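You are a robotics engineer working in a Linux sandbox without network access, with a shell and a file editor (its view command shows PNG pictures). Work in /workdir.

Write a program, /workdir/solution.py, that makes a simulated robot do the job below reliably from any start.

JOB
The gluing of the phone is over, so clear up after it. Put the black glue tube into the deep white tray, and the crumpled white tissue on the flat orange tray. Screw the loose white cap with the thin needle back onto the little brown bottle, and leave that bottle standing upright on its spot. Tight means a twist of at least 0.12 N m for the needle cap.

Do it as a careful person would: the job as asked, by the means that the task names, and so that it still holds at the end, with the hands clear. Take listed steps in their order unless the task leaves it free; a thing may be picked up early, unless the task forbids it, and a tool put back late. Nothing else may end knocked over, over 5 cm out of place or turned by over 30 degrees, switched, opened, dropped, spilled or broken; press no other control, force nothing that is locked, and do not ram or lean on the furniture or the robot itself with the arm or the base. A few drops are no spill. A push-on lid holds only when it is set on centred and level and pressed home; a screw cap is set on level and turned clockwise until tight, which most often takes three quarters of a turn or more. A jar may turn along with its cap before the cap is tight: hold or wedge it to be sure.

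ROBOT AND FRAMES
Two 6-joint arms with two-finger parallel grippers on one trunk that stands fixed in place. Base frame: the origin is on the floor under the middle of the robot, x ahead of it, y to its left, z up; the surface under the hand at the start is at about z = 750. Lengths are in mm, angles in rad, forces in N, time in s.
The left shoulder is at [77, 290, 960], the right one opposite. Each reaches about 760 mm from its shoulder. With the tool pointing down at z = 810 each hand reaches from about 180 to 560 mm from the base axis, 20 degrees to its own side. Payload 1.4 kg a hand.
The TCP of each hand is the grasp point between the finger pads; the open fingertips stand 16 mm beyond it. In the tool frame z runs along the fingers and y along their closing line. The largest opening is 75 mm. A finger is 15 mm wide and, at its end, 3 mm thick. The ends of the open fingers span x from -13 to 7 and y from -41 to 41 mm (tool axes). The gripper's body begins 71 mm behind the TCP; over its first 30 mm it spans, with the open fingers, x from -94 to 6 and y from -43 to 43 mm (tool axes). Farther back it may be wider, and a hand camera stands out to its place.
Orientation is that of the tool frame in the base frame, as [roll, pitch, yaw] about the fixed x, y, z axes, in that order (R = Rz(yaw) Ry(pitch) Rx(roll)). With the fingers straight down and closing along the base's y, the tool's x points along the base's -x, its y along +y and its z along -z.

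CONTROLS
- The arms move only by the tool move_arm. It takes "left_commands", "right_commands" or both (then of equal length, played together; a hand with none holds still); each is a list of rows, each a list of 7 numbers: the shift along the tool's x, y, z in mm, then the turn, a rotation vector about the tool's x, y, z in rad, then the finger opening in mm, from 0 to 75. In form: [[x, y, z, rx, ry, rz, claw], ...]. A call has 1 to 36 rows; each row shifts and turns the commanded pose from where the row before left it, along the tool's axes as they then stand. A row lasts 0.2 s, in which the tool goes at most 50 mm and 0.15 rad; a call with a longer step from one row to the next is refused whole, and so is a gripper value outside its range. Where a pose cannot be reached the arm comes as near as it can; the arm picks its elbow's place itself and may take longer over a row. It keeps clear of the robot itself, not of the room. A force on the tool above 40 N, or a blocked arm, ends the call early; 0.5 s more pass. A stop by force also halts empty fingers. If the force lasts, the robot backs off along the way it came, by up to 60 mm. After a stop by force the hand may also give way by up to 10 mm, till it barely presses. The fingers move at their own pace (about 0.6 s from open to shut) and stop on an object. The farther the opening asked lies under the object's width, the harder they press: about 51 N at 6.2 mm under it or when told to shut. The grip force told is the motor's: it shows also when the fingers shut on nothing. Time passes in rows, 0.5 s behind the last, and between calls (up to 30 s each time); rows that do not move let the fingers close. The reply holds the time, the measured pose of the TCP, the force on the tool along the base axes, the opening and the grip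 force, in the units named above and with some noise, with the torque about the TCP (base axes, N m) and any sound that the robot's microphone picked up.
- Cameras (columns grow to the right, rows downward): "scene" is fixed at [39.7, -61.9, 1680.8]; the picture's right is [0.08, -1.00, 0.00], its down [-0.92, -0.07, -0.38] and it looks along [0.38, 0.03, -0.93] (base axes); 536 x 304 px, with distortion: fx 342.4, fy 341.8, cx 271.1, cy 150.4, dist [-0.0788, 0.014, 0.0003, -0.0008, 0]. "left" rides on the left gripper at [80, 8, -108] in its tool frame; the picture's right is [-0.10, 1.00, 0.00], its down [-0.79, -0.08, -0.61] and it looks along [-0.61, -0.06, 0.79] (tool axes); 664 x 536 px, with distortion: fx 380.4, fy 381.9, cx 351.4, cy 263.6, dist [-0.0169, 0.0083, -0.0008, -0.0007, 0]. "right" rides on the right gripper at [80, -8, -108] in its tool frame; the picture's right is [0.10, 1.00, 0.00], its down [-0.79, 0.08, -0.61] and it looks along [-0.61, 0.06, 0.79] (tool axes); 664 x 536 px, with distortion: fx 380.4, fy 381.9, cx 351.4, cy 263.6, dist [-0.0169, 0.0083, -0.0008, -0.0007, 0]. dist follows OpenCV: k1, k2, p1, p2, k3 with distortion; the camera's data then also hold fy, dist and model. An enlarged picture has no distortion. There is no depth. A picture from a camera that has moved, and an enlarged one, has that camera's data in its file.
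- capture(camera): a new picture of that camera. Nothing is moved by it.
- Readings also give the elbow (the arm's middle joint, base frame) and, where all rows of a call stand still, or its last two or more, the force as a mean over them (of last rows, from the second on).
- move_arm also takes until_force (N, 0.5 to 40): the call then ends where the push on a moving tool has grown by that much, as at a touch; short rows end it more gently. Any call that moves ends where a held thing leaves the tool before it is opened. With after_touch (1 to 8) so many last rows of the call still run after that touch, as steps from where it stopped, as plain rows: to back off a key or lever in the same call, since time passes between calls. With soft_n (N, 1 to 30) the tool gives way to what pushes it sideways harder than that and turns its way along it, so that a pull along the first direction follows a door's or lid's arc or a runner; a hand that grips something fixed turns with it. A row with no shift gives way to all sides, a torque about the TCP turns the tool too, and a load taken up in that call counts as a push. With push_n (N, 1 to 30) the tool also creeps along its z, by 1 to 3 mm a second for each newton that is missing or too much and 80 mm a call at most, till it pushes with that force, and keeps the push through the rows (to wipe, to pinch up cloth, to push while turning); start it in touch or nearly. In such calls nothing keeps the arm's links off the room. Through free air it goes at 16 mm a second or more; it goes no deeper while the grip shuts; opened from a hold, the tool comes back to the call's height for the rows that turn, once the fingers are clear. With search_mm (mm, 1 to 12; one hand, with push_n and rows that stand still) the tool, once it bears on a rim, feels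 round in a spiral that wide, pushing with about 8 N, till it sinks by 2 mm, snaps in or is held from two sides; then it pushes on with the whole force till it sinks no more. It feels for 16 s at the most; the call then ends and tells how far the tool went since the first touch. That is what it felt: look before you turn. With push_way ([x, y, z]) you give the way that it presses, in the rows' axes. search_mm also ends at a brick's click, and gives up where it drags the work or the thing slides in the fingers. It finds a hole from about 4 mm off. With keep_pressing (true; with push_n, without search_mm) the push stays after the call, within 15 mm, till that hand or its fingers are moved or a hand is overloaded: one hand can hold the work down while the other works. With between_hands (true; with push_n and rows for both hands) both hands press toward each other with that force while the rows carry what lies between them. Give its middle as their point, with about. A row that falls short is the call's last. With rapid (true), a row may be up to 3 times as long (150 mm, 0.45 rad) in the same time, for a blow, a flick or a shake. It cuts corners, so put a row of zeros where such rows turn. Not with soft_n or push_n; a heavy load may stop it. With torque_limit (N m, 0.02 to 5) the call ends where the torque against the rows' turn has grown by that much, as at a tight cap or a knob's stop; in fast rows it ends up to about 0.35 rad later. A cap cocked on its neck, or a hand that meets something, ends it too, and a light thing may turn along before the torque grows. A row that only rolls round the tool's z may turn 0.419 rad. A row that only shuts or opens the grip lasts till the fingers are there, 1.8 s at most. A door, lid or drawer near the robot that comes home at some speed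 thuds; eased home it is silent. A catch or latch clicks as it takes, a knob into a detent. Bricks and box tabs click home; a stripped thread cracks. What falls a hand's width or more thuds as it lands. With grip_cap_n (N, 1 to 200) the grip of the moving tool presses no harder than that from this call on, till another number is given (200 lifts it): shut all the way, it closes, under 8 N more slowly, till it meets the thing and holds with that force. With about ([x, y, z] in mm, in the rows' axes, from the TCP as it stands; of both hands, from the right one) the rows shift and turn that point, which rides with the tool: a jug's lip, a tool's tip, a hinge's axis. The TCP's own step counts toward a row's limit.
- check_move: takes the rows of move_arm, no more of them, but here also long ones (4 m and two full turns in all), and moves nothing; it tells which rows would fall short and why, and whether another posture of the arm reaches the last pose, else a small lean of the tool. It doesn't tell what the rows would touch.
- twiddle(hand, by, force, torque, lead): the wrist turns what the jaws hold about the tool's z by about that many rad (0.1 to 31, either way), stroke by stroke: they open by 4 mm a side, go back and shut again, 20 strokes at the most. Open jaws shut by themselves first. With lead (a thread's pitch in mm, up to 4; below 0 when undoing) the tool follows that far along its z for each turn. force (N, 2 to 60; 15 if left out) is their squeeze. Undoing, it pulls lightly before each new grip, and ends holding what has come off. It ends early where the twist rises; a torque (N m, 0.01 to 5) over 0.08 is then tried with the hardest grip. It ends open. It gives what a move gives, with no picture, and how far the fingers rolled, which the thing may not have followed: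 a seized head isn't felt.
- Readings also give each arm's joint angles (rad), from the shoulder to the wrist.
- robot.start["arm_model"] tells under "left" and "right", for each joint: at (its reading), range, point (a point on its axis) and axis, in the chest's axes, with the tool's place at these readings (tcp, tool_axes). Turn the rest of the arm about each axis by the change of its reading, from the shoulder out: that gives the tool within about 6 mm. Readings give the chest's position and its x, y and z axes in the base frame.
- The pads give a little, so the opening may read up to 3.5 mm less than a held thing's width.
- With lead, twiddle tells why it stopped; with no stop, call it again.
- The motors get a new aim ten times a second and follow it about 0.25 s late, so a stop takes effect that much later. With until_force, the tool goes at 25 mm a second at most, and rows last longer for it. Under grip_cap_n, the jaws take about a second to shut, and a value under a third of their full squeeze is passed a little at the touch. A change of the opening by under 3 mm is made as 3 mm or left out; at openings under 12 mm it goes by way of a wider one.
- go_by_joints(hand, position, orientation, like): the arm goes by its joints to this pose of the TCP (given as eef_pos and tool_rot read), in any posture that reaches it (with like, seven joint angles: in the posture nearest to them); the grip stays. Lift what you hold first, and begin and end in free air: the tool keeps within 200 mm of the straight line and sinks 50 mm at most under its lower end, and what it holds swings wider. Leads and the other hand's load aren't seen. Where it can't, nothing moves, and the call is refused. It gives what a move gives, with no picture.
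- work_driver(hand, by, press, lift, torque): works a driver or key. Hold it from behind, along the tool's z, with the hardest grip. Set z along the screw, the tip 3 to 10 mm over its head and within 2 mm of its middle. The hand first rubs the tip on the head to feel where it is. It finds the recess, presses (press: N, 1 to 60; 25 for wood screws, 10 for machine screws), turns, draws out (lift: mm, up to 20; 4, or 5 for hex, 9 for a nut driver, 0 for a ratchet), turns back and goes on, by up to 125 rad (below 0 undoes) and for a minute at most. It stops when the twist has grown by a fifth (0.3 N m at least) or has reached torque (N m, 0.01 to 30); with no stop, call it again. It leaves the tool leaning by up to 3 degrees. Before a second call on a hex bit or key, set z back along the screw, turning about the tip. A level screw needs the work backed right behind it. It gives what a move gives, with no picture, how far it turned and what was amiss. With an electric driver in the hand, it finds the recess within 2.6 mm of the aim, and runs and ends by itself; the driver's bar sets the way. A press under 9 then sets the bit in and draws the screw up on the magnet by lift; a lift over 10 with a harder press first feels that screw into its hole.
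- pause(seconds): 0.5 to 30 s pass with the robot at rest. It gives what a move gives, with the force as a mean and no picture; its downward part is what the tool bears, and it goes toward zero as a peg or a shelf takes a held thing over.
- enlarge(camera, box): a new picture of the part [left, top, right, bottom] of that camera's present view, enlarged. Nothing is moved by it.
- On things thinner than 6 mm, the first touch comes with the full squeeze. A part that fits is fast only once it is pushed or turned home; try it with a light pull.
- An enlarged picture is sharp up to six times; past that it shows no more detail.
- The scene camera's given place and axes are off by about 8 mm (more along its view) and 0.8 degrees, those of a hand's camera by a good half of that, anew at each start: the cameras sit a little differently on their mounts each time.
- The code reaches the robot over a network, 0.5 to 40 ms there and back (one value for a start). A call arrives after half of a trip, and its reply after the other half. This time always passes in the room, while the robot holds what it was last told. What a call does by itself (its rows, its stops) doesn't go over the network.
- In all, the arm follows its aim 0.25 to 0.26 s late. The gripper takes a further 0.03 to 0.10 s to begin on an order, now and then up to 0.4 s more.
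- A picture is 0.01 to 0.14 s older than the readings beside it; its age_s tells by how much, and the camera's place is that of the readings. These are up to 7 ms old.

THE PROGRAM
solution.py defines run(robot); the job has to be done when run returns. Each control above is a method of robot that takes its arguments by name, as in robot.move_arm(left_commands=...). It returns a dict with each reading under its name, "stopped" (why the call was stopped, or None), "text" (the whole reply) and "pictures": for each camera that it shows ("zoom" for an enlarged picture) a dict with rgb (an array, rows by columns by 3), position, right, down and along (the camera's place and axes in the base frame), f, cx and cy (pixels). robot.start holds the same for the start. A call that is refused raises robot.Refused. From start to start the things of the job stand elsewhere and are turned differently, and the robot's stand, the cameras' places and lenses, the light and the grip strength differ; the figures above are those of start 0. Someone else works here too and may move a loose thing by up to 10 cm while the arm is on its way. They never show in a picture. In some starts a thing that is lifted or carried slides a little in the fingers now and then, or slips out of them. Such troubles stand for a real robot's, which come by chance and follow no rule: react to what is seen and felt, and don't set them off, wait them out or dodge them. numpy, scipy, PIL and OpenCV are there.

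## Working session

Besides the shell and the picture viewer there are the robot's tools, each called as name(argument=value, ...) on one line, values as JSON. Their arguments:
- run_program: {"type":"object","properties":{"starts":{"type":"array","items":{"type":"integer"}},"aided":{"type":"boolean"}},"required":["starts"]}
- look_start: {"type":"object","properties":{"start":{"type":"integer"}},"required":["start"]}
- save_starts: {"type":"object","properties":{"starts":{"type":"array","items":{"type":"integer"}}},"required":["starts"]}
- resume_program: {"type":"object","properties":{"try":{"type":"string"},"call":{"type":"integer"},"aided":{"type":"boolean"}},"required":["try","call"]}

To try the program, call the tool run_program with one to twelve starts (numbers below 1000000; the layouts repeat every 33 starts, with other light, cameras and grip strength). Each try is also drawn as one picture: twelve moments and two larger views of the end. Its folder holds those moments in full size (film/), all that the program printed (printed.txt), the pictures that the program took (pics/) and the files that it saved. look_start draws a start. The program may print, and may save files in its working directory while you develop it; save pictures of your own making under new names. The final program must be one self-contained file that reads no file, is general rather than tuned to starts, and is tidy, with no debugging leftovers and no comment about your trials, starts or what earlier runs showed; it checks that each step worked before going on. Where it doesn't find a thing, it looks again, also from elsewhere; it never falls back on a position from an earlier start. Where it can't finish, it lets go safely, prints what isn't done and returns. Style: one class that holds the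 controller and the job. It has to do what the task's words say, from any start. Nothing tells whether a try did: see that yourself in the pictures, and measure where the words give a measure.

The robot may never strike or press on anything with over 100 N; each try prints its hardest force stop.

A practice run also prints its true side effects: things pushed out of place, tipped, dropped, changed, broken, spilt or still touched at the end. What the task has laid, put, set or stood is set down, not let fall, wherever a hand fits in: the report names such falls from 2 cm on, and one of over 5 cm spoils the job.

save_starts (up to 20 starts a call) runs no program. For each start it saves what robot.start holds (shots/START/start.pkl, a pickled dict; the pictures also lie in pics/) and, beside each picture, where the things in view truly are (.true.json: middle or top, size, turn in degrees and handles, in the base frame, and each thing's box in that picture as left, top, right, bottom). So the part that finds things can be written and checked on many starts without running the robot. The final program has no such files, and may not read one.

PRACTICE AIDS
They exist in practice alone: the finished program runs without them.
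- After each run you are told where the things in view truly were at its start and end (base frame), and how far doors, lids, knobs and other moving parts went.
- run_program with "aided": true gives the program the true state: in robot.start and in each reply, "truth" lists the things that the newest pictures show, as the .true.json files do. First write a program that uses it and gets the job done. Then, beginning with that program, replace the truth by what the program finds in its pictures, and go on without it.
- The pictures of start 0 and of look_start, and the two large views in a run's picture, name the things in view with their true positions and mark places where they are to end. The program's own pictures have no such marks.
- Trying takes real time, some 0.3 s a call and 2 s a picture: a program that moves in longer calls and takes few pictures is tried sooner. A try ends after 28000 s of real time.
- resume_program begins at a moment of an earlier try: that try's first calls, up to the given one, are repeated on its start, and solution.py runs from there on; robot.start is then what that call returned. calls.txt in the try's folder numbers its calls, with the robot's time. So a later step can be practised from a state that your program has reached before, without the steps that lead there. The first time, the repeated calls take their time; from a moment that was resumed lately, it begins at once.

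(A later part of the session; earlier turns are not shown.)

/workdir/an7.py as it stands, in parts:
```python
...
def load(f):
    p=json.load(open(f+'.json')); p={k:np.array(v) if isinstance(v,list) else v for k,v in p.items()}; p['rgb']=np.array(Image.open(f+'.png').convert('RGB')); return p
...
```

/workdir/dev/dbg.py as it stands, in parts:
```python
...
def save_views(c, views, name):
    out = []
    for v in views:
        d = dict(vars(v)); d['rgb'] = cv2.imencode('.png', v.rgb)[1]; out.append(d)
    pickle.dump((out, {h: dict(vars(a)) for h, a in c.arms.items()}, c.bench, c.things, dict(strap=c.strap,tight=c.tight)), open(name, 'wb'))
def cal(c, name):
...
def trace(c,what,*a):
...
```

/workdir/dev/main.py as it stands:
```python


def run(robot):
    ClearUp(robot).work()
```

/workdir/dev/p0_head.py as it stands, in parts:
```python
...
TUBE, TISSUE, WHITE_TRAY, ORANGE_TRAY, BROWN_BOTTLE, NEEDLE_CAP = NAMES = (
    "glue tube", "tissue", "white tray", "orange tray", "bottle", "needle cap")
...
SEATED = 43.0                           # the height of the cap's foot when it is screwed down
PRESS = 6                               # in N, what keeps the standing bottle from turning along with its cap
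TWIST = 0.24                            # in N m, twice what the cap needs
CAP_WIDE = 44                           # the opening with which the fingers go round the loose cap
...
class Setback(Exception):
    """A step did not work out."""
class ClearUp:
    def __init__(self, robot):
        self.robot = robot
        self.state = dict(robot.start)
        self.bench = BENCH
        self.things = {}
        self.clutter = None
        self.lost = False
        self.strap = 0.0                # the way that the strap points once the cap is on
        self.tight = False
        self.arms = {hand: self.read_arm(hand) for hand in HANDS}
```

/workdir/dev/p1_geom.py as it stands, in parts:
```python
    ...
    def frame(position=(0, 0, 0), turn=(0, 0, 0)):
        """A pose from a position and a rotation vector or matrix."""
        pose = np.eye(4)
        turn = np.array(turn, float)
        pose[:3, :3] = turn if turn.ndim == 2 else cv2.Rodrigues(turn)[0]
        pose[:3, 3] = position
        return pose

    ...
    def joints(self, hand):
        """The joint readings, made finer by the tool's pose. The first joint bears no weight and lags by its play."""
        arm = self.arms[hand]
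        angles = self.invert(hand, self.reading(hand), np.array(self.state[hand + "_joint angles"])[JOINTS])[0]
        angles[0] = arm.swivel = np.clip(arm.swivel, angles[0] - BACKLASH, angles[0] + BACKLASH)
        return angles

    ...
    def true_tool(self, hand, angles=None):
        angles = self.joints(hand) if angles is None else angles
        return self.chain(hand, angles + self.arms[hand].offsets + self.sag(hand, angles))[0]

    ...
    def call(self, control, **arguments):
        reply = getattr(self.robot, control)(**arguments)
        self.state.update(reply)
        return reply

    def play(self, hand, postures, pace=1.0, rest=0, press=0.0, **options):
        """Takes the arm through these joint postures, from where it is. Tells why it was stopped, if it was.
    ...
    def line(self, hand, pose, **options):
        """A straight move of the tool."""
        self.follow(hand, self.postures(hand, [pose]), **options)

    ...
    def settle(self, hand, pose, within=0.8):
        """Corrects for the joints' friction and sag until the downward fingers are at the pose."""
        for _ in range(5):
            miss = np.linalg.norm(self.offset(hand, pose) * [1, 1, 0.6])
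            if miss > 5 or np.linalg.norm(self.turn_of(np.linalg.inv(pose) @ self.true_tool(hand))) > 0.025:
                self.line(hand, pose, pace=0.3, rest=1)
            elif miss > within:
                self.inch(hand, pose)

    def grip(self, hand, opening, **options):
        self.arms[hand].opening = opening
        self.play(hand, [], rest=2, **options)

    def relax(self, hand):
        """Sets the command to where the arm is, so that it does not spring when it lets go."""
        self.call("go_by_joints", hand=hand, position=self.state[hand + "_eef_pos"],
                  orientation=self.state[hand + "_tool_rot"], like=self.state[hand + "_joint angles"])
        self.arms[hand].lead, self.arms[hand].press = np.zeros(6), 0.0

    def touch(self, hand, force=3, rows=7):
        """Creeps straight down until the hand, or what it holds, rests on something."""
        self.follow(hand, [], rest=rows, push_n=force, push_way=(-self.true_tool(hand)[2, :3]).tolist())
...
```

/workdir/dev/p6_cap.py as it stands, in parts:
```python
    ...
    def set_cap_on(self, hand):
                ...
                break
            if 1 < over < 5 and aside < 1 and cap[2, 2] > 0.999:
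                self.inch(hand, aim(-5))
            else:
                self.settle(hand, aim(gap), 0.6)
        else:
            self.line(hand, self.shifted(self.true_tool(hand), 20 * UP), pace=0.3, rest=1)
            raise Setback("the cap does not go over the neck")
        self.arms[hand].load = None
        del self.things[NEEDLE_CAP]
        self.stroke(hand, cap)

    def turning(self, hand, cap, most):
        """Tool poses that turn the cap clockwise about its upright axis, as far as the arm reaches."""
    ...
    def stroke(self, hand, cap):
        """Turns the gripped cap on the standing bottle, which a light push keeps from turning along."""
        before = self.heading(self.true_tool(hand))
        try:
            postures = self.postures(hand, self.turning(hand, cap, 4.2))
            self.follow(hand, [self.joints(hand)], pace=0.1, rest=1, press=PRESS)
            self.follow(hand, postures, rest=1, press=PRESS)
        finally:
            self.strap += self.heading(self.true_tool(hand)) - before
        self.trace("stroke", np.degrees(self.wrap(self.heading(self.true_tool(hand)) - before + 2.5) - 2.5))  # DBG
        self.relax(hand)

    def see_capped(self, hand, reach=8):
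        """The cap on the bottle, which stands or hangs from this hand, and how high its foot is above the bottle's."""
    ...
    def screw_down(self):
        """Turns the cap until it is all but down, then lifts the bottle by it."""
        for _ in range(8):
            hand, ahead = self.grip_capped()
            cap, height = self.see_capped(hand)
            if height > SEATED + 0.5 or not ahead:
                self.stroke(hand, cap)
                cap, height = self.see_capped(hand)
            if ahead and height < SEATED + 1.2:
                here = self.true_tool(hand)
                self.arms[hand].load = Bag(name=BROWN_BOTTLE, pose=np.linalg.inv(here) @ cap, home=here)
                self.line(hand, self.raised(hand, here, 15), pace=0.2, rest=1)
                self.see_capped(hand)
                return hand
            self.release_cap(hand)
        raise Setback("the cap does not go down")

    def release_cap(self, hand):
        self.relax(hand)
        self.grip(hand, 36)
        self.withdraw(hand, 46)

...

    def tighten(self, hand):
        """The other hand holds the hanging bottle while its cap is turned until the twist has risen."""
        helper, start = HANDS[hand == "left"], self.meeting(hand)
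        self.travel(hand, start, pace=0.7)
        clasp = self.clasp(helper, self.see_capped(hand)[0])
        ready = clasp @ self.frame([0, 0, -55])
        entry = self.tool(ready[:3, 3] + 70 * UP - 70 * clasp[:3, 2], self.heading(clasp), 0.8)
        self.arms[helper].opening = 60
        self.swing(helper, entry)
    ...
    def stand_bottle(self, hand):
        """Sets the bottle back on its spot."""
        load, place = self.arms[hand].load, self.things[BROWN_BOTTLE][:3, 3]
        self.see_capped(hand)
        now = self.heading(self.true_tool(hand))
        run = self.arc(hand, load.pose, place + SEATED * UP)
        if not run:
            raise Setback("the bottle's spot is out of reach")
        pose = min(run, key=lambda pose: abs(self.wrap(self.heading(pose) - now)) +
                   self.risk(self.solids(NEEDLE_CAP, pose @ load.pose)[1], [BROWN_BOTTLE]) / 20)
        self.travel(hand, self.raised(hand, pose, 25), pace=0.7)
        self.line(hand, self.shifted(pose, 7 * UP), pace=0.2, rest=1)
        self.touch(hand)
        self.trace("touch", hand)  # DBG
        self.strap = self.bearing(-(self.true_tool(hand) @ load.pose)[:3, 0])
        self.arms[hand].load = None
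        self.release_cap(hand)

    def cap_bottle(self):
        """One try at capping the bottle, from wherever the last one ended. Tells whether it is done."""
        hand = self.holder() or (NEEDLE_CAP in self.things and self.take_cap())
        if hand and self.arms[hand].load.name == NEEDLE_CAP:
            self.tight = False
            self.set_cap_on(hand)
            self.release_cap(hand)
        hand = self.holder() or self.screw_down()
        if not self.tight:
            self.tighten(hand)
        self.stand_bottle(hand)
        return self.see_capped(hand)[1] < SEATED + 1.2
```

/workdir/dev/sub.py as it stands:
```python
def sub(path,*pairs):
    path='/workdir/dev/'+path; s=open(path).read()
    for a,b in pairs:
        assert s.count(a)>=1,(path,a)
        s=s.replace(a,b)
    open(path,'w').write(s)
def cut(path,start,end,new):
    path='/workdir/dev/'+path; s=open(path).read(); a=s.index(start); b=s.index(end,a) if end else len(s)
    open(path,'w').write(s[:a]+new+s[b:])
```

```bash
cd /workdir; head -7 runs/032_start0/printed.txt
```

```text
356.5 1 capped [-0.05 -0.03 43.81] 0.95 2.41 [-0.01 -0.01 -1.    0.73  0.42 15.16]
356.5 2 capped [-0.09 -0.04 43.85] 0.96 2.43 [-0.01 -0.01 -1.    0.75  0.43 15.12]
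22.2 0.16 -0.01 [-3.9, -1.5, -2.1] (28.0, 199.0)  
15.7 0.12 -0.09 [-4.7, 0.1, -1.6] (28.0, 193.0)  
10.0 0.16 -0.04 [-4.5, -0.3, -2.3] (28.0, 187.0)  
4.4 0.14 -0.04 [3.1, 1.1, 1.3] (28.0, 181.0)  
-1.2 0.15 0.01 [4.1, 0.8, 0.3] (28.0, 176.0)  
```

```bash
cd /workdir; cat > /tmp/ed.py <<'E'
exec(open('/workdir/dev/sub.py').read())
sub('p0_head.py',('PRESS = 6 ','PRESS = 12'),('TWIST = 0.24 ','TWIST = 0.25 '),('        self.tight = False\n','        self.spot = None                # where the bottle stood before it was capped\n        self.twist = 0.0                # the most that the cap has been turned with, in N m\n'))
sub('p0_head.py',('self.spot = None ','self.stand = None'))
sub('p1_geom.py',('''        self.call("go_by_joints", hand=hand, position=self.state[hand + "_eef_pos"],
                  orientation=self.state[hand + "_tool_rot"], like=self.state[hand + "_joint angles"])
''','''        try:
            self.call("go_by_joints", hand=hand, position=self.state[hand + "_eef_pos"],
                      orientation=self.state[hand + "_tool_rot"], like=self.state[hand + "_joint angles"])
        except self.robot.Refused:
            self.play(hand, [self.joints(hand)])
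'''))
cut('p6_cap.py','''        try:
            for _ in range(5):
                clasp =''','''        finally:
            self.grip(helper, 60)''','''        try:
            for _ in range(6):
                self.wring(hand, helper)
                if self.twist > TWIST:
                    break
                self.line(helper, ready, pace=0.4, rest=1)
                self.line(hand, start, pace=0.7, rest=1)
''')
sub('p6_cap.py',('''    def tighten(self''','''    def wring(self, hand, helper):
        """One stroke of the cap against the helper's hold. The friction in the two readings of the twist cancels out."""
        clasp = self.clasp(helper, self.see_capped(hand)[0])
        self.line(helper, clasp, pace=0.3, rest=1)
        self.line(helper, clasp, pace=0.3, rest=1)
        self.grip(helper, 38)
        self.grip(helper, 0, grip_cap_n=45)
        self.trace("grip", helper)  # DBG
        if not 25 < self.state[helper + "_opening"] < 34:
            raise Setback("the fingers missed the bottle")
        for pose in self.turning(hand, self.true_tool(hand) @ self.arms[hand].load.pose, 1.3):
            self.line(hand, pose, pace=0.5, rest=2)
            self.twist = max(self.twist, (self.state[hand + "_torque"][2] - self.state[helper + "_torque"][2]) / 2)
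            if self.twist > TWIST:
                break
        self.trace("twist", self.twist, self.state[hand + "_torque"], self.state[helper + "_torque"])  # DBG
        self.grip(helper, 60)

    def tighten(self'''),
('            self.tight = False\n','            self.twist = 0.0\n'),
('''        if not self.tight:
            self.tighten(hand)
        self.stand_bottle(hand)
        return self.see_capped(hand)[1] < SEATED + 1.2''','''        if self.twist < TWIST:
            self.tighten(hand)
        self.stand_bottle(hand)
        return self.see_capped(hand)[1] < SEATED + 1.2 and self.twist > 0.7 * TWIST'''),
('if height > SEATED + 0.5 or not ahead:','if height > SEATED + 0.9 or not ahead:'),('if ahead and height < SEATED + 1.2:','if ahead and height < SEATED + 1.6:'),
('''        load, place = self.arms[hand].load, self.things[BROWN_BOTTLE][:3, 3]
        self.see_capped(hand)
''','''        load, place = self.arms[hand].load, self.things[BROWN_BOTTLE][:3, 3]
        if np.linalg.norm(place - self.stand) < 40:
            place = self.stand
        self.see_capped(hand)
'''),
('''        self.arms[hand].load = None
        self.release_cap(hand)''','''        self.things[BROWN_BOTTLE], self.arms[hand].load = self.frame(place), None
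        self.release_cap(hand)'''),
('''        self.arms[hand].load = None
        del self''','''        self.stand, self.arms[hand].load = self.things[BROWN_BOTTLE][:3, 3], None
        del self'''))
sub('dbg.py',('tight=c.tight','twist=c.twist,stand=c.stand'))
E
python /tmp/ed.py; dev/mk.sh main.py; cat > rep.py <<'E'
import sys,re,glob
# rep.py N... : brief of runs
for a in sys.argv[1:]:
    for d in sorted(glob.glob(f'runs/{int(a):03d}_*')):
        print('==',d)
        for l in open(d+'/printed.txt'):
            if re.search(r'^\S+ \d+ (held|bottle|capped|loose)|^\S+ over| grip | touch | put | pick |^     needle',l): continue
            m=re.search(r' see (.*?) (\d\.\d\d) .*d \[(.*)\]',l)
            if m and max(abs(float(x)) for x in m[3].split())<13: continue
            print(l.rstrip()[:230])
E
```

```text
(no output)
```

run_program(starts=[1,2,3,14], aided=true)

```text
start 1: the program ran to its end; ended at 330 s after 218 calls; force stops 0; side effects: none; picture: runs/033_start1/film.png
truly, at the start (base frame, mm): black glue tube middle [321.0, 116.0, 760.0], turned -154.0 degrees; white tray top [521.0, 33.0, 753.0], turned 90.0 degrees; crumpled tissue middle [262.0, 240.0, 758.0]; silicone parts tray middle [214.0, -76.0, 755.0], turned 171.0 degrees; needle bottle middle [343.0, -160.0, 774.0], turned 62.0 degrees; cap of the black glue tube middle [270.0, 146.0, 766.0], turned -154.0 degrees; needle cap middle [345.0, -63.0, 763.0], turned 93.0 degrees; power supply plug middle [455.0, 225.0, 783.0], turned 90.0 degrees; lid middle [538.0, -173.0, 860.0], turned -90.0 degrees; lid middle [340.0, 320.0, 782.0], turned 90.0 degrees; alcohol pad tin middle [455.0, -255.0, 757.0], turned 90.0 degrees; solder paste jar middle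 [340.0, 320.0, 767.0], turned 90.0 degrees; lid middle [552.0, -114.0, 831.0], turned -90.0 degrees; alcohol bottle middle [538.0, -173.0, 806.0], turned -90.0 degrees; power supply mains cord middle [481.0, 271.0, 763.0]; white tray middle [521.0, 33.0, 766.0], turned 90.0 degrees
truly, at the end (base frame, mm): black glue tube middle [523.0, 31.0, 764.0], turned -42.0 degrees; white tray top [521.0, 33.0, 753.0], turned 90.0 degrees; crumpled tissue middle [211.0, -79.0, 766.0]; silicone parts tray middle [214.0, -76.0, 755.0], turned 171.0 degrees; needle bottle middle [345.0, -164.0, 774.0], turned 87.0 degrees; lid middle [340.0, 320.0, 782.0], turned 90.0 degrees; solder paste jar middle [340.0, 320.0, 767.0], turned 90.0 degrees; solder mask jar middle [340.0, 380.0, 767.0], turned 90.0 degrees; needle cap middle [365.0, -164.0, 798.0], turned -147.0 degrees; cleaning sponge middle [450.0, -350.0, 761.0]; power supply plug middle [455.0, 225.0, 783.0], turned 90.0 degrees; bench power supply middle [487.0, 368.0, 803.0], turned 90.0 degrees; alcohol pad tin middle [455.0, -255.0, 757.0], turned 90.0 degrees; power supply mains cord middle [481.0, 271.0, 763.0]; toothbrush middle [445.0, -490.0, 758.0], turned 94.0 degrees; lid middle [538.0, -173.0, 860.0], turned -90.0 degrees
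truly, parts that move: focus knob turns from -150 (shut) to 150 (open) degrees: -0.8 at the start, -0.8 to -0.8 on the way, -0.8 at the end; fan switch slides from 0 (shut) to 6 (open) mm: 0 at the start, 0 to 0 on the way, 0 at the end; fan rotor turns from 0 (shut) to 360 (open) degrees: 0 at the start, 0 to 0 on the way, 0 at the end
7 1.55
215.1 over [-0.13  0.03  2.  ] 0.4
216.5 14 held [-0.09  0.04 -1.   -0.24  0.11 15.99] 0.87 1.81
216.5 15 bottle [ 343.67 -160.81  744.  ] 0.99 1.44
216.5 over [ 0.95  0.48 -0.41] 0.34
222.1 16 held [-0.09  0.04 -1.   -0.24  0.13 15.99] 0.84 1.9
222.1 17 bottle [ 343.58 -160.59  744.27] 0.98 1.48
222.1 over [0.99 0.52 0.91] 0.39
227.6 18 held [-0.09  0.04 -1.   -0.17  0.12 15.89] 0.85 1.92
227.6 19 bottle [ 343.47 -160.88  744.26] 0.98 1.56
227.6 over [0.16 0.07 2.83] 0.48
229.1 20 held [-0.09  0.04 -1.   -0.21  0.1  15.93] 0.87 1.93
229.1 21 bottle [ 343.96 -161.14  744.31] 0.99 1.42
229.1 over [-0.04 -0.11 -3.06] 1.12
240.5 stroke -222.7124335214939
     needle bottle [344.0, -161.0, 774.0] 54.0 1 [749.0, 799.0]
     needle cap [337.0, -141.0, 799.0] -41.0 2 [773.0, 824.0]
252.8 22 bottle [ 344.26 -161.19  743.55] 1.0 1.36
252.8 23 capped [ 0.12 -0.19 44.6 ] 0.85 2.29 [-0.   -0.   -1.    1.34 -1.99 59.2 ]
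254.4 24 bottle [ 344.35 -161.25  743.75] 1.0 1.45
254.4 25 capped [ 0.1  -0.19 44.47] 0.85 2.18 [-0.   -0.01 -1.    2.36 -1.35 30.66]
255.6 26 bottle [ 344.37 -161.26  744.  ] 1.0 1.5
255.6 27 capped [ 0.13 -0.2  44.48] 0.83 2.16 [ 0.   -0.   -1.    1.89 -2.11 18.9 ]
261.1 grip (344,-160,60|h-240 p-0 r-0) 17.2 57.2 [2.7, 2.1, -0.1]
261.1 28 bottle [ 344.69 -161.23  744.5 ] 1.0 1.37
261.1 29 capped [-0.04 -0.06 44.07] 0.87 2.04 [ 0.   -0.   -1.    1.77  0.35 15.84]
272.3 stroke -211.02213071342612
     needle bottle [338.0, -160.0, 774.0] -38.0 1 [750.0, 799.0]
     needle cap [333.0, -180.0, 798.0] 108.0 1 [773.0, 823.0]
273.1 30 bottle [ 337.74 -159.08  744.23] 0.73 1.3
273.1 31 capped [ 0.05 -0.09 43.43] 0.97 2.13 [ 0.   -0.   -1.    1.88  0.32 15.66]
274.7 32 capped [ 0.01  0.11 43.4 ] 0.97 2.13 [ 0.   -0.   -1.    1.9   0.29 15.65]
286.1 33 capped [ 0.01  0.06 43.38] 0.95 2.07 [ 0.01 -0.   -1.    1.77  0.33 15.74]
293.6 34 capped [ 0.02  0.05 43.29] 0.96 2.05 [ 0.   -0.   -1.    1.74  0.32 15.8 ]
299.4 grip (337,-158,179|h-59 p90 r0) 28.9 44.5 [-1.6, 2.6, 2.5]
304.8 twist 0.28500000000000003 [0.23, -0.08, 0.34] [-0.17, 0.06, -0.23]
     needle bottle [334.0, -161.0, 938.0] 87.0 1 [914.0, 963.0]
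     needle cap [354.0, -161.0, 962.0] -148.0 1 [937.0, 987.0]
316.1 35 capped [ 0.04  0.08 43.24] 0.96 2.18 [ 0.01 -0.   -1.    1.78  0.35 15.73]
322.8 touch (346,-164,59|h13 p-1 r-0) 17.2 57.0 [-0.6, -0.6, 0.6]
326.8 36 bottle [ 343.81 -163.57  743.66] 1.0 1.31
326.8 37 capped [-0.25 -0.08 43.7 ] 0.75 2.4 [ 0.   -0.01 -1.    1.64  0.38 62.14]
Done.

start 2: the program ran to its end; ended at 559 s after 480 calls; force stops 0; side effects: needle bottle tipped; needle bottle was pushed out of place; picture: runs/033_start2/film.png
truly, at the start (base frame, mm): black glue tube middle [321.0, 66.0, 760.0], turned -154.0 degrees; white tray top [521.0, -17.0, 753.0], turned 90.0 degrees; crumpled tissue middle [262.0, 190.0, 758.0]; silicone parts tray middle [246.0, -201.0, 755.0], turned -117.0 degrees; needle bottle middle [398.0, -204.0, 774.0], turned -90.0 degrees; lid middle [340.0, 390.0, 782.0], turned 90.0 degrees; lid middle [538.0, -223.0, 860.0], turned -90.0 degrees; lid middle [340.0, 330.0, 782.0], turned 90.0 degrees; tip cleaner jar middle [340.0, 390.0, 767.0], turned 90.0 degrees; solder mask jar middle [340.0, 330.0, 767.0], turned 90.0 degrees; needle cap middle [345.0, -113.0, 763.0], turned 93.0 degrees; lid middle [340.0, 270.0, 782.0], turned 90.0 degrees; lid middle [552.0, -164.0, 831.0], turned -90.0 degrees; alcohol pad tin middle [455.0, -305.0, 757.0], turned 90.0 degrees; alcohol bottle middle [538.0, -223.0, 806.0], turned -90.0 degrees; solder station plug middle [470.0, 455.0, 783.0], turned 90.0 degrees
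truly, at the end (base frame, mm): black glue tube middle [524.0, 1.0, 764.0], turned -26.0 degrees; white tray top [521.0, -17.0, 753.0], turned 90.0 degrees; crumpled tissue middle [246.0, -204.0, 766.0]; silicone parts tray middle [246.0, -201.0, 755.0], turned -117.0 degrees; needle bottle middle [351.0, -102.0, 765.0], turned 137.0 degrees; lid middle [340.0, 330.0, 782.0], turned 90.0 degrees; lid middle [340.0, 270.0, 782.0], turned 90.0 degrees; solder mask jar middle [340.0, 330.0, 767.0], turned 90.0 degrees; solder paste jar middle [340.0, 270.0, 767.0], turned 90.0 degrees; bench power supply middle [487.0, 318.0, 803.0], turned 90.0 degrees; alcohol pad tin middle [455.0, -305.0, 757.0], turned 90.0 degrees; cleaning sponge middle [450.0, -400.0, 761.0]; solder station plug middle [470.0, 455.0, 783.0], turned 90.0 degrees; power supply plug middle [455.0, 175.0, 783.0], turned 90.0 degrees; lid middle [538.0, -223.0, 860.0], turned -90.0 degrees; power supply mains cord middle [481.0, 220.0, 763.0]
truly, parts that move: focus knob turns from -150 (shut) to 150 (open) degrees: -0.8 at the start, -0.8 to -0.8 on the way, -0.8 at the end; fan switch slides from 0 (shut) to 6 (open) mm: 0 at the start, 0 to 0 on the way, 0 at the end; fan rotor turns from 0 (shut) to 360 (open) degrees: 0 at the start, 0 to 0 on the way, 0 at the end
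.98 -198.85  744.43] 0.99 1.37
397.9 over [2.52 0.42 0.28] 0.53
402.2 114 held [-0.62  0.   -0.78  7.17  0.25 14.69] 0.95 2.03
402.2 115 bottle [ 381.64 -198.72  744.75] 0.98 1.42
402.2 over [1.1  0.09 1.94] 0.42
407.1 116 held [-0.63  0.   -0.78  7.59  0.24 14.19] 0.9 2.02
407.1 117 bottle [ 381.82 -198.89  745.18] 0.98 1.43
407.1 over [ 1.57 -0.44  2.21] 0.13
412.4 118 held [-0.62  0.   -0.78  7.17  0.25 14.7 ] 0.91 2.04
412.4 119 bottle [ 381.75 -198.39  745.18] 0.98 1.38
412.4 over [-1.04  0.03  2.95] 0.69
413.6 120 held [-0.63  0.   -0.78  7.52  0.23 14.26] 0.93 2.02
413.6 121 bottle [ 381.64 -198.52  745.15] 0.96 1.33
413.6 over [ 0.37 -0.54  2.96] 0.08
Setback: the cap does not go over the neck
416.3 122 held [-0.62  0.   -0.78  7.41  0.25 14.35] 0.9 1.93
417.8 123 held [-0.61  0.   -0.79  7.05  0.26 14.81] 0.85 1.76
417.8 124 bottle [ 381.86 -197.88  745.14] 0.9 1.48
417.8 over [-4.3  -0.18 37.72] 1.09
421.5 125 held [-0.62 -0.   -0.79  7.21  0.28 14.62] 0.88 2.02
421.5 126 bottle [ 382.06 -198.23  745.45] 0.93 1.38
421.5 over [-0.18 -0.24 17.05] 0.73
425.8 127 held [-0.63  0.   -0.78  7.6   0.26 14.18] 0.93 2.02
425.8 128 bottle [ 381.62 -198.54  745.36] 0.97 1.43
425.8 over [ 0.37 -0.49  8.08] 1.01
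427.2 129 held [-0.63  0.   -0.78  7.71  0.23 14.07] 0.87 2.03
427.2 130 bottle [ 381.84 -198.52  745.07] 0.97 1.34
427.2 over [-0.16 -0.46  2.56] 1.04
428.6 131 held [-0.62 -0.   -0.79  7.35  0.27 14.38] 0.91 2.07
428.6 132 bottle [ 382.26 -198.11  744.49] 0.99 1.3
428.6 over [1.26 0.24 0.25] 0.29
433.9 133 held [-0.62  0.   -0.78  7.6   0.24 14.16] 0.88 2.02
433.9 134 bottle [ 381.43 -198.04  745.01] 0.95 1.4
433.9 over [ 0.43 -0.55  2.97] 0.45
435.2 135 held [-0.63  0.   -0.78  7.84  0.25 13.9 ] 0.89 2.05
435.2 136 bottle [ 383.4  -194.04  745.45] 0.99 1.36
435.2 over [ 0.29 -1.55 -2.71] 0.73
440.7 137 held [-0.62  0.   -0.78  7.53  0.24 14.26] 0.88 2.0
440.7 138 bottle [ 380.7  -188.62  749.34] 0.61 1.23
440.7 over [ 2.07 -7.63 -1.48] 0.5
446.0 139 held [-0.63  0.   -0.78  7.87  0.23 13.86] 0.84 2.14
446.0 140 bottle [ 376.75 -164.15  746.62] 0.4 1.27
447.6 see bottle 0.69 (364,-121,0|-6) d [-16.  68.]
459.0 see bottle 0.24 (505,-136,0|-1) d [124.  52.]
Setback: the bottle is no longer where it was
467.0 touch (362,-86,26|h50 p22 r0) 17.3 51.1 [1.9, 0.2, 1.5]
548.8 141 bottle [ 353.2  -108.22  745.82] 0.31 1.21
550.0 see bottle 0.97 (345,-107,0|-0) d [ 4. -1.]
Setback: the bottle has been moved
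Not done: the cap is not tight on the standing bottle

start 3: the program ran to its end; ended at 460 s after 304 calls; force stops 0; side effects: none; picture: runs/033_start3/film.png
truly, at the start (base frame, mm): black glue tube middle [592.0, 137.0, 760.0], turned 161.0 degrees; white tray top [654.0, -38.0, 753.0], turned -139.0 degrees; crumpled tissue middle [638.0, 267.0, 758.0]; silicone parts tray middle [442.0, 196.0, 755.0], turned 65.0 degrees; needle bottle middle [337.0, -150.0, 774.0], turned -89.0 degrees; alcohol pad tin middle [424.0, -219.0, 757.0], turned 45.0 degrees; lid middle [541.0, -220.0, 860.0], turned -135.0 degrees; cleaning sponge middle [353.0, -283.0, 761.0]; needle cap middle [482.0, -6.0, 763.0], turned 48.0 degrees; alcohol bottle middle [541.0, -220.0, 806.0], turned -135.0 degrees; big plastic cup middle [503.0, -275.0, 785.0], turned 45.0 degrees; lid middle [593.0, -188.0, 831.0], turned -135.0 degrees; small plastic cup middle [458.0, -317.0, 770.0], turned 45.0 degrees; flux bottle middle [593.0, -188.0, 791.0], turned -135.0 degrees; spare battery middle [399.0, -357.0, 752.0], turned 49.0 degrees; cap of the black glue tube middle [577.0, 195.0, 766.0], turned 161.0 degrees
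truly, at the end (base frame, mm): black glue tube middle [390.0, 17.0, 760.0], turned 103.0 degrees; white tray top [654.0, -38.0, 753.0], turned -139.0 degrees; crumpled tissue middle [447.0, 196.0, 766.0]; silicone parts tray middle [442.0, 196.0, 755.0], turned 65.0 degrees; needle bottle middle [334.0, -150.0, 774.0], turned -42.0 degrees; toothbrush middle [251.0, -378.0, 758.0], turned 49.0 degrees; cleaning sponge middle [353.0, -283.0, 761.0]; spare battery middle [307.0, -442.0, 752.0], turned 40.0 degrees; spare battery middle [399.0, -357.0, 752.0], turned 49.0 degrees; needle cap middle [354.0, -152.0, 798.0], turned -154.0 degrees; small plastic cup middle [458.0, -317.0, 770.0], turned 45.0 degrees; alcohol pad tin middle [424.0, -219.0, 757.0], turned 45.0 degrees; heating plate middle [170.0, -594.0, 790.0], turned 45.0 degrees; big plastic cup middle [503.0, -275.0, 785.0], turned 45.0 degrees; lid middle [541.0, -220.0, 860.0], turned -135.0 degrees; alcohol bottle middle [541.0, -220.0, 806.0], turned -135.0 degrees
truly, parts that move: holder jaw slides from 0 (shut) to 35 (open) mm: -0 at the start, -0 to -0 on the way, -0 at the end
.49]
355.3 20 bottle [ 336.08 -141.04  745.06] 0.92 1.4
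355.3 21 capped [ 0.12  0.11 44.93] 0.87 2.17 [-0.01 -0.01 -1.   -0.13 -1.1  29.85]
356.5 22 bottle [ 335.74 -141.    745.24] 0.94 1.4
356.5 23 capped [ 0.04  0.03 45.11] 0.83 2.16 [-0.   -0.   -1.   -1.34 -0.99 17.89]
363.7 grip (338,-140,60|h50 p0 r0) 17.3 57.1 [2.1, 1.9, -0.4]
363.7 24 bottle [ 336.14 -140.93  745.48] 0.91 1.41
363.7 25 capped [ 0.05  0.17 45.03] 0.83 2.04 [-0.02 -0.01 -1.    1.86  0.43 16.1 ]
371.3 stroke -137.02002069599888
     needle bottle [338.0, -149.0, 774.0] -98.0 1 [749.0, 799.0]
     needle cap [345.0, -130.0, 799.0] -80.0 1 [774.0, 824.0]
372.1 26 bottle [ 336.46 -139.23  745.6 ] 0.99 1.25
372.1 27 capped [-0.02  0.17 44.43] 0.9 2.23 [-0.01 -0.   -1.    2.18  0.36 15.54]
383.3 28 bottle [ 336.23 -141.37  744.77] 1.0 1.23
383.3 29 capped [ 0.   -0.15 44.4 ] 0.87 2.6 [ 0.   -0.01 -1.    0.79 -1.41 59.64]
384.9 30 bottle [ 336.2  -141.59  745.21] 1.0 1.38
384.9 31 capped [-0.02 -0.17 44.3 ] 0.84 2.57 [-0.   -0.01 -1.    0.78 -0.6  29.83]
386.1 32 bottle [ 335.87 -141.43  745.1 ] 1.0 1.38
386.1 33 capped [ 0.02 -0.04 44.14] 0.82 2.51 [-0.   -0.01 -1.    0.67 -0.17 20.75]
393.3 grip (337,-140,59|h90 p0 r0) 17.3 57.3 [0.6, 0.4, 0.6]
393.3 34 bottle [ 335.95 -141.64  745.48] 1.0 1.36
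393.3 35 capped [-0.08  0.04 43.94] 0.89 1.95 [-0.01 -0.   -1.    1.47  0.4  15.98]
402.5 stroke -176.82701518665888
     needle bottle [333.0, -153.0, 774.0] -166.0 0 [750.0, 799.0]
     needle cap [326.0, -172.0, 798.0] 103.0 1 [773.0, 823.0]
403.3 36 bottle [ 330.92 -143.49  745.49] 0.87 1.32
403.3 37 capped [ 0.02  0.11 43.36] 0.89 2.03 [-0.01 -0.   -1.    1.59  0.37 15.75]
404.9 38 capped [-0.    0.11 43.45] 0.91 2.0 [-0.01 -0.   -1.    1.64  0.35 15.67]
415.8 39 capped [ 0.06  0.13 43.08] 0.89 2.04 [-0.01 -0.   -1.    1.39  0.41 16.05]
423.3 40 capped [ 0.11  0.14 43.06] 0.9 2.04 [-0.01 -0.   -1.    1.37  0.39 16.1 ]
429.6 grip (330,-142,178|h-59 p90 r-0) 29.9 42.0 [0.9, -0.6, 2.4]
435.0 twist 0.28 [-0.05, 0.0, 0.34] [0.11, 0.03, -0.22]
     needle bottle [328.0, -152.0, 939.0] -42.0 1 [914.0, 964.0]
     needle cap [348.0, -154.0, 962.0] -155.0 1 [937.0, 987.0]
446.4 41 capped [-0.03  0.05 43.15] 0.95 2.14 [-0.01 -0.   -1.    1.48  0.41 15.92]
452.8 touch (333,-142,58|h16 p-0 r-0) 17.3 57.1 [-1.1, -0.2, 0.8]
456.8 42 bottle [ 331.08 -142.14  745.  ] 0.97 1.37
456.8 43 capped [-0.26 -0.07 43.6 ] 0.84 2.68 [-0.01 -0.01 -1.    2.18  0.45 61.47]
Not done: the glue tube is not in the white tray

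start 14: the program ran to its end; ended at 182 s after 124 calls; force stops 0; side effects: none; picture: runs/033_start14/film.png
truly, at the start (base frame, mm): black glue tube middle [321.0, 116.0, 760.0], turned -154.0 degrees; white tray top [521.0, 33.0, 753.0], turned 90.0 degrees; crumpled tissue middle [262.0, 240.0, 758.0]; silicone parts tray middle [253.0, -156.0, 755.0], turned 7.0 degrees; needle bottle middle [409.0, 1.0, 774.0], turned -96.0 degrees; cap of the black glue tube middle [270.0, 146.0, 766.0], turned -154.0 degrees; power supply plug middle [455.0, 225.0, 783.0], turned 90.0 degrees; lid middle [340.0, 320.0, 782.0], turned 90.0 degrees; solder paste jar middle [340.0, 320.0, 767.0], turned 90.0 degrees; needle cap middle [345.0, -63.0, 763.0], turned 93.0 degrees; lid middle [340.0, 380.0, 782.0], turned 90.0 degrees; power supply mains cord middle [481.0, 270.0, 763.0]; solder mask jar middle [340.0, 380.0, 767.0], turned 90.0 degrees; white tray middle [521.0, 33.0, 766.0], turned 90.0 degrees; test lead end middle [549.0, 174.0, 754.0], turned 90.0 degrees; bench power supply middle [487.0, 368.0, 803.0], turned 90.0 degrees
truly, at the end (base frame, mm): black glue tube middle [319.0, 116.0, 760.0], turned -154.0 degrees; white tray top [521.0, 33.0, 753.0], turned 90.0 degrees; crumpled tissue middle [252.0, -153.0, 766.0]; silicone parts tray middle [253.0, -156.0, 755.0], turned 7.0 degrees; needle bottle middle [409.0, 1.0, 774.0], turned -96.0 degrees; lid middle [340.0, 320.0, 782.0], turned 90.0 degrees; lid middle [340.0, 380.0, 782.0], turned 90.0 degrees; solder paste jar middle [340.0, 320.0, 767.0], turned 90.0 degrees; solder mask jar middle [340.0, 380.0, 767.0], turned 90.0 degrees; lid middle [340.0, 440.0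, 782.0], turned 90.0 degrees; tip cleaner jar middle [340.0, 440.0, 767.0], turned 90.0 degrees; power supply plug middle [455.0, 225.0, 783.0], turned 90.0 degrees; bench power supply middle [487.0, 368.0, 803.0], turned 90.0 degrees; cleaning sponge middle [450.0, -350.0, 761.0]; alcohol pad tin middle [455.0, -255.0, 757.0], turned 90.0 degrees; power supply mains cord middle [481.0, 270.0, 763.0]
truly, parts that move: focus knob turns from -150 (shut) to 150 (open) degrees: -0.8 at the start, -0.8 to -0.8 on the way, -0.8 at the end
arm does not reach above [523. -24. 763.]
91.6 put 0.0 (522,38,21|h-270 p0 r0)
Setback: the left arm does not reach above [523. -24. 763.]
91.6 put 0.0 (522,38,21|h-270 p0 r0)
Setback: the left arm does not reach above [523. -24. 763.]
91.6 put 0.0 (522,38,21|h-270 p0 r0)
Setback: the left arm does not reach above [523. -24. 763.]
91.6 put 0.0 (522,38,21|h-270 p0 r0)
Setback: the left arm does not reach above [523. -24. 763.]
91.6 put 0.0 (522,38,21|h-270 p0 r0)
Setback: the left arm does not reach above [523. -24. 763.]
91.6 put 0.0 (522,38,21|h-270 p0 r0)
Setback: the left arm does not reach above [523. -24. 763.]
99.0 touch (319,119,21|h-29 p-0 r-0) 30.7 26.0 [1.7, 0.0, 0.2]
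104.6 pick left (267,242,18|h49 p0 r0)
108.3 see tissue 0.84 (266,243,0|34) d [0. 2.]
110.2 see tissue 0.77 (265,242,0|36) d [-1. -0.]
121.4 grip (268,244,23|h50 p0 r-0) 25.1 3.2 [-0.7, 0.1, -1.4]
122.7 put 0.0 (262,-155,18|h7 p0 r0)
127.5 see orange tray 0.78 (261,-156,0|8) d [ 2. -1.]
129.3 see orange tray 0.80 (260,-157,0|7) d [-1. -1.]
135.5 touch (261,-155,29|h6 p-0 r1) 25.0 2.8 [-1.1, 1.4, 0.0]
143.3 see tissue 0.68 (262,-154,0|-11) d [2. 2.]
143.3 see orange tray 0.86 (259,-157,0|7) d [-1.  0.]
143.3 pick left (363,-43,21|h-122 p17 r0)
150.0 1 loose (357,-47,0|58) 0.83 2.7
151.5 2 loose (357,-46,3|53) 0.84 2.31
152.7 3 loose (357,-46,3|52) 0.82 2.18
153.8 4 loose (357,-46,2|52) 0.83 2.22
161.2 grip (357,-41,19|h-127 p18 r-1) 18.1 51.9 [0.1, -0.7, 2.5]
162.6 5 held [ -0.07  -0.01  -1.   -10.75   3.49  23.61] 0.4 2.0
Setback: the cap is not seen in the fingers
162.6 6 held [ -0.07  -0.02  -1.   -10.82   3.53  23.78] 0.41 1.98
Setback: the cap is not seen in the fingers
162.6 7 held [ -0.09  -0.01  -1.   -10.66   3.49  23.9 ] 0.42 2.0
Setback: the cap is not seen in the fingers
162.6 8 held [ -0.07  -0.01  -1.   -10.75   3.46  23.52] 0.42 2.0
Setback: the cap is not seen in the fingers
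162.6 9 held [ -0.07  -0.01  -1.   -10.61   3.5   23.38] 0.39 2.01
Setback: the cap is not seen in the fingers
162.6 10 held [ -0.08  -0.01  -1.   -10.23   3.45  22.88] 0.36 2.0
Setback: the cap is not seen in the fingers
162.6 11 held [ -0.08  -0.01  -1.   -11.12   3.55  24.26] 0.42 2.01
Setback: the cap is not seen in the fingers
162.6 12 held [ -0.07  -0.01  -1.   -11.3    3.49  24.19] 0.4 2.0
Setback: the cap is not seen in the fingers
170.1 touch (359,-44,20|h-127 p17 r-0) 17.6 51.7 [-2.8, 2.5, 0.9]
Not done: the glue tube is not in the white tray; the cap is not tight on the standing bottle
```

```bash
cd /workdir; ls; ls dev; wc -l dev/p?_*.py dev/dbg.py dev/main.py; cat dev/mk.sh; ls runs | tail -20
```

```text
an1.py
an10.py
an11.py
an12.py
an13.py
an14.py
an15.py
an16.py
an17.py
an18.py
an19.py
an2.py
an20.py
an21.py
an22.py
an3.py
an4.py
an5.py
an6.py
an7.py
an8.py
an9.py
ba.pkl
cal
capviews.pkl
dev
layouts.pkl
pics
rep.py
runs
s.png
shots
solution.py
start0
base.py
dbg.py
e10.py
e11.py
e12.py
e13.py
e14.py
e15.py
e16.py
e17.py
e18.py
e19.py
e2.py
e3.py
e4.py
e5.py
e6.py
e7.py
e8.py
e9.py
main.py
mk.sh
off.py
p0_head.py
p1_geom.py
p2_cam.py
p3_fit.py
p4_find.py
p5_plan.py
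p6_cap.py
p7_job.py
r1.py
sheet.py
sub.py
vis.py
  113 dev/p0_head.py
  224 dev/p1_geom.py
  193 dev/p2_cam.py
  184 dev/p3_fit.py
  149 dev/p4_find.py
  235 dev/p5_plan.py
  323 dev/p6_cap.py
   66 dev/p7_job.py
  105 dev/dbg.py
    4 dev/main.py
 1596 total
#!/bin/bash
cd /workdir/dev; cat p?_*.py dbg.py "$@" > /workdir/solution.py
018_start22
018_start3
019_start0
020_start0
021_start0
022_start0
023_start0
024_start0
025_start0
026_start0
027_start0
028_start0
029_start0
030_start0
031_start0
032_start0
033_start1
033_start14
033_start2
033_start3
```

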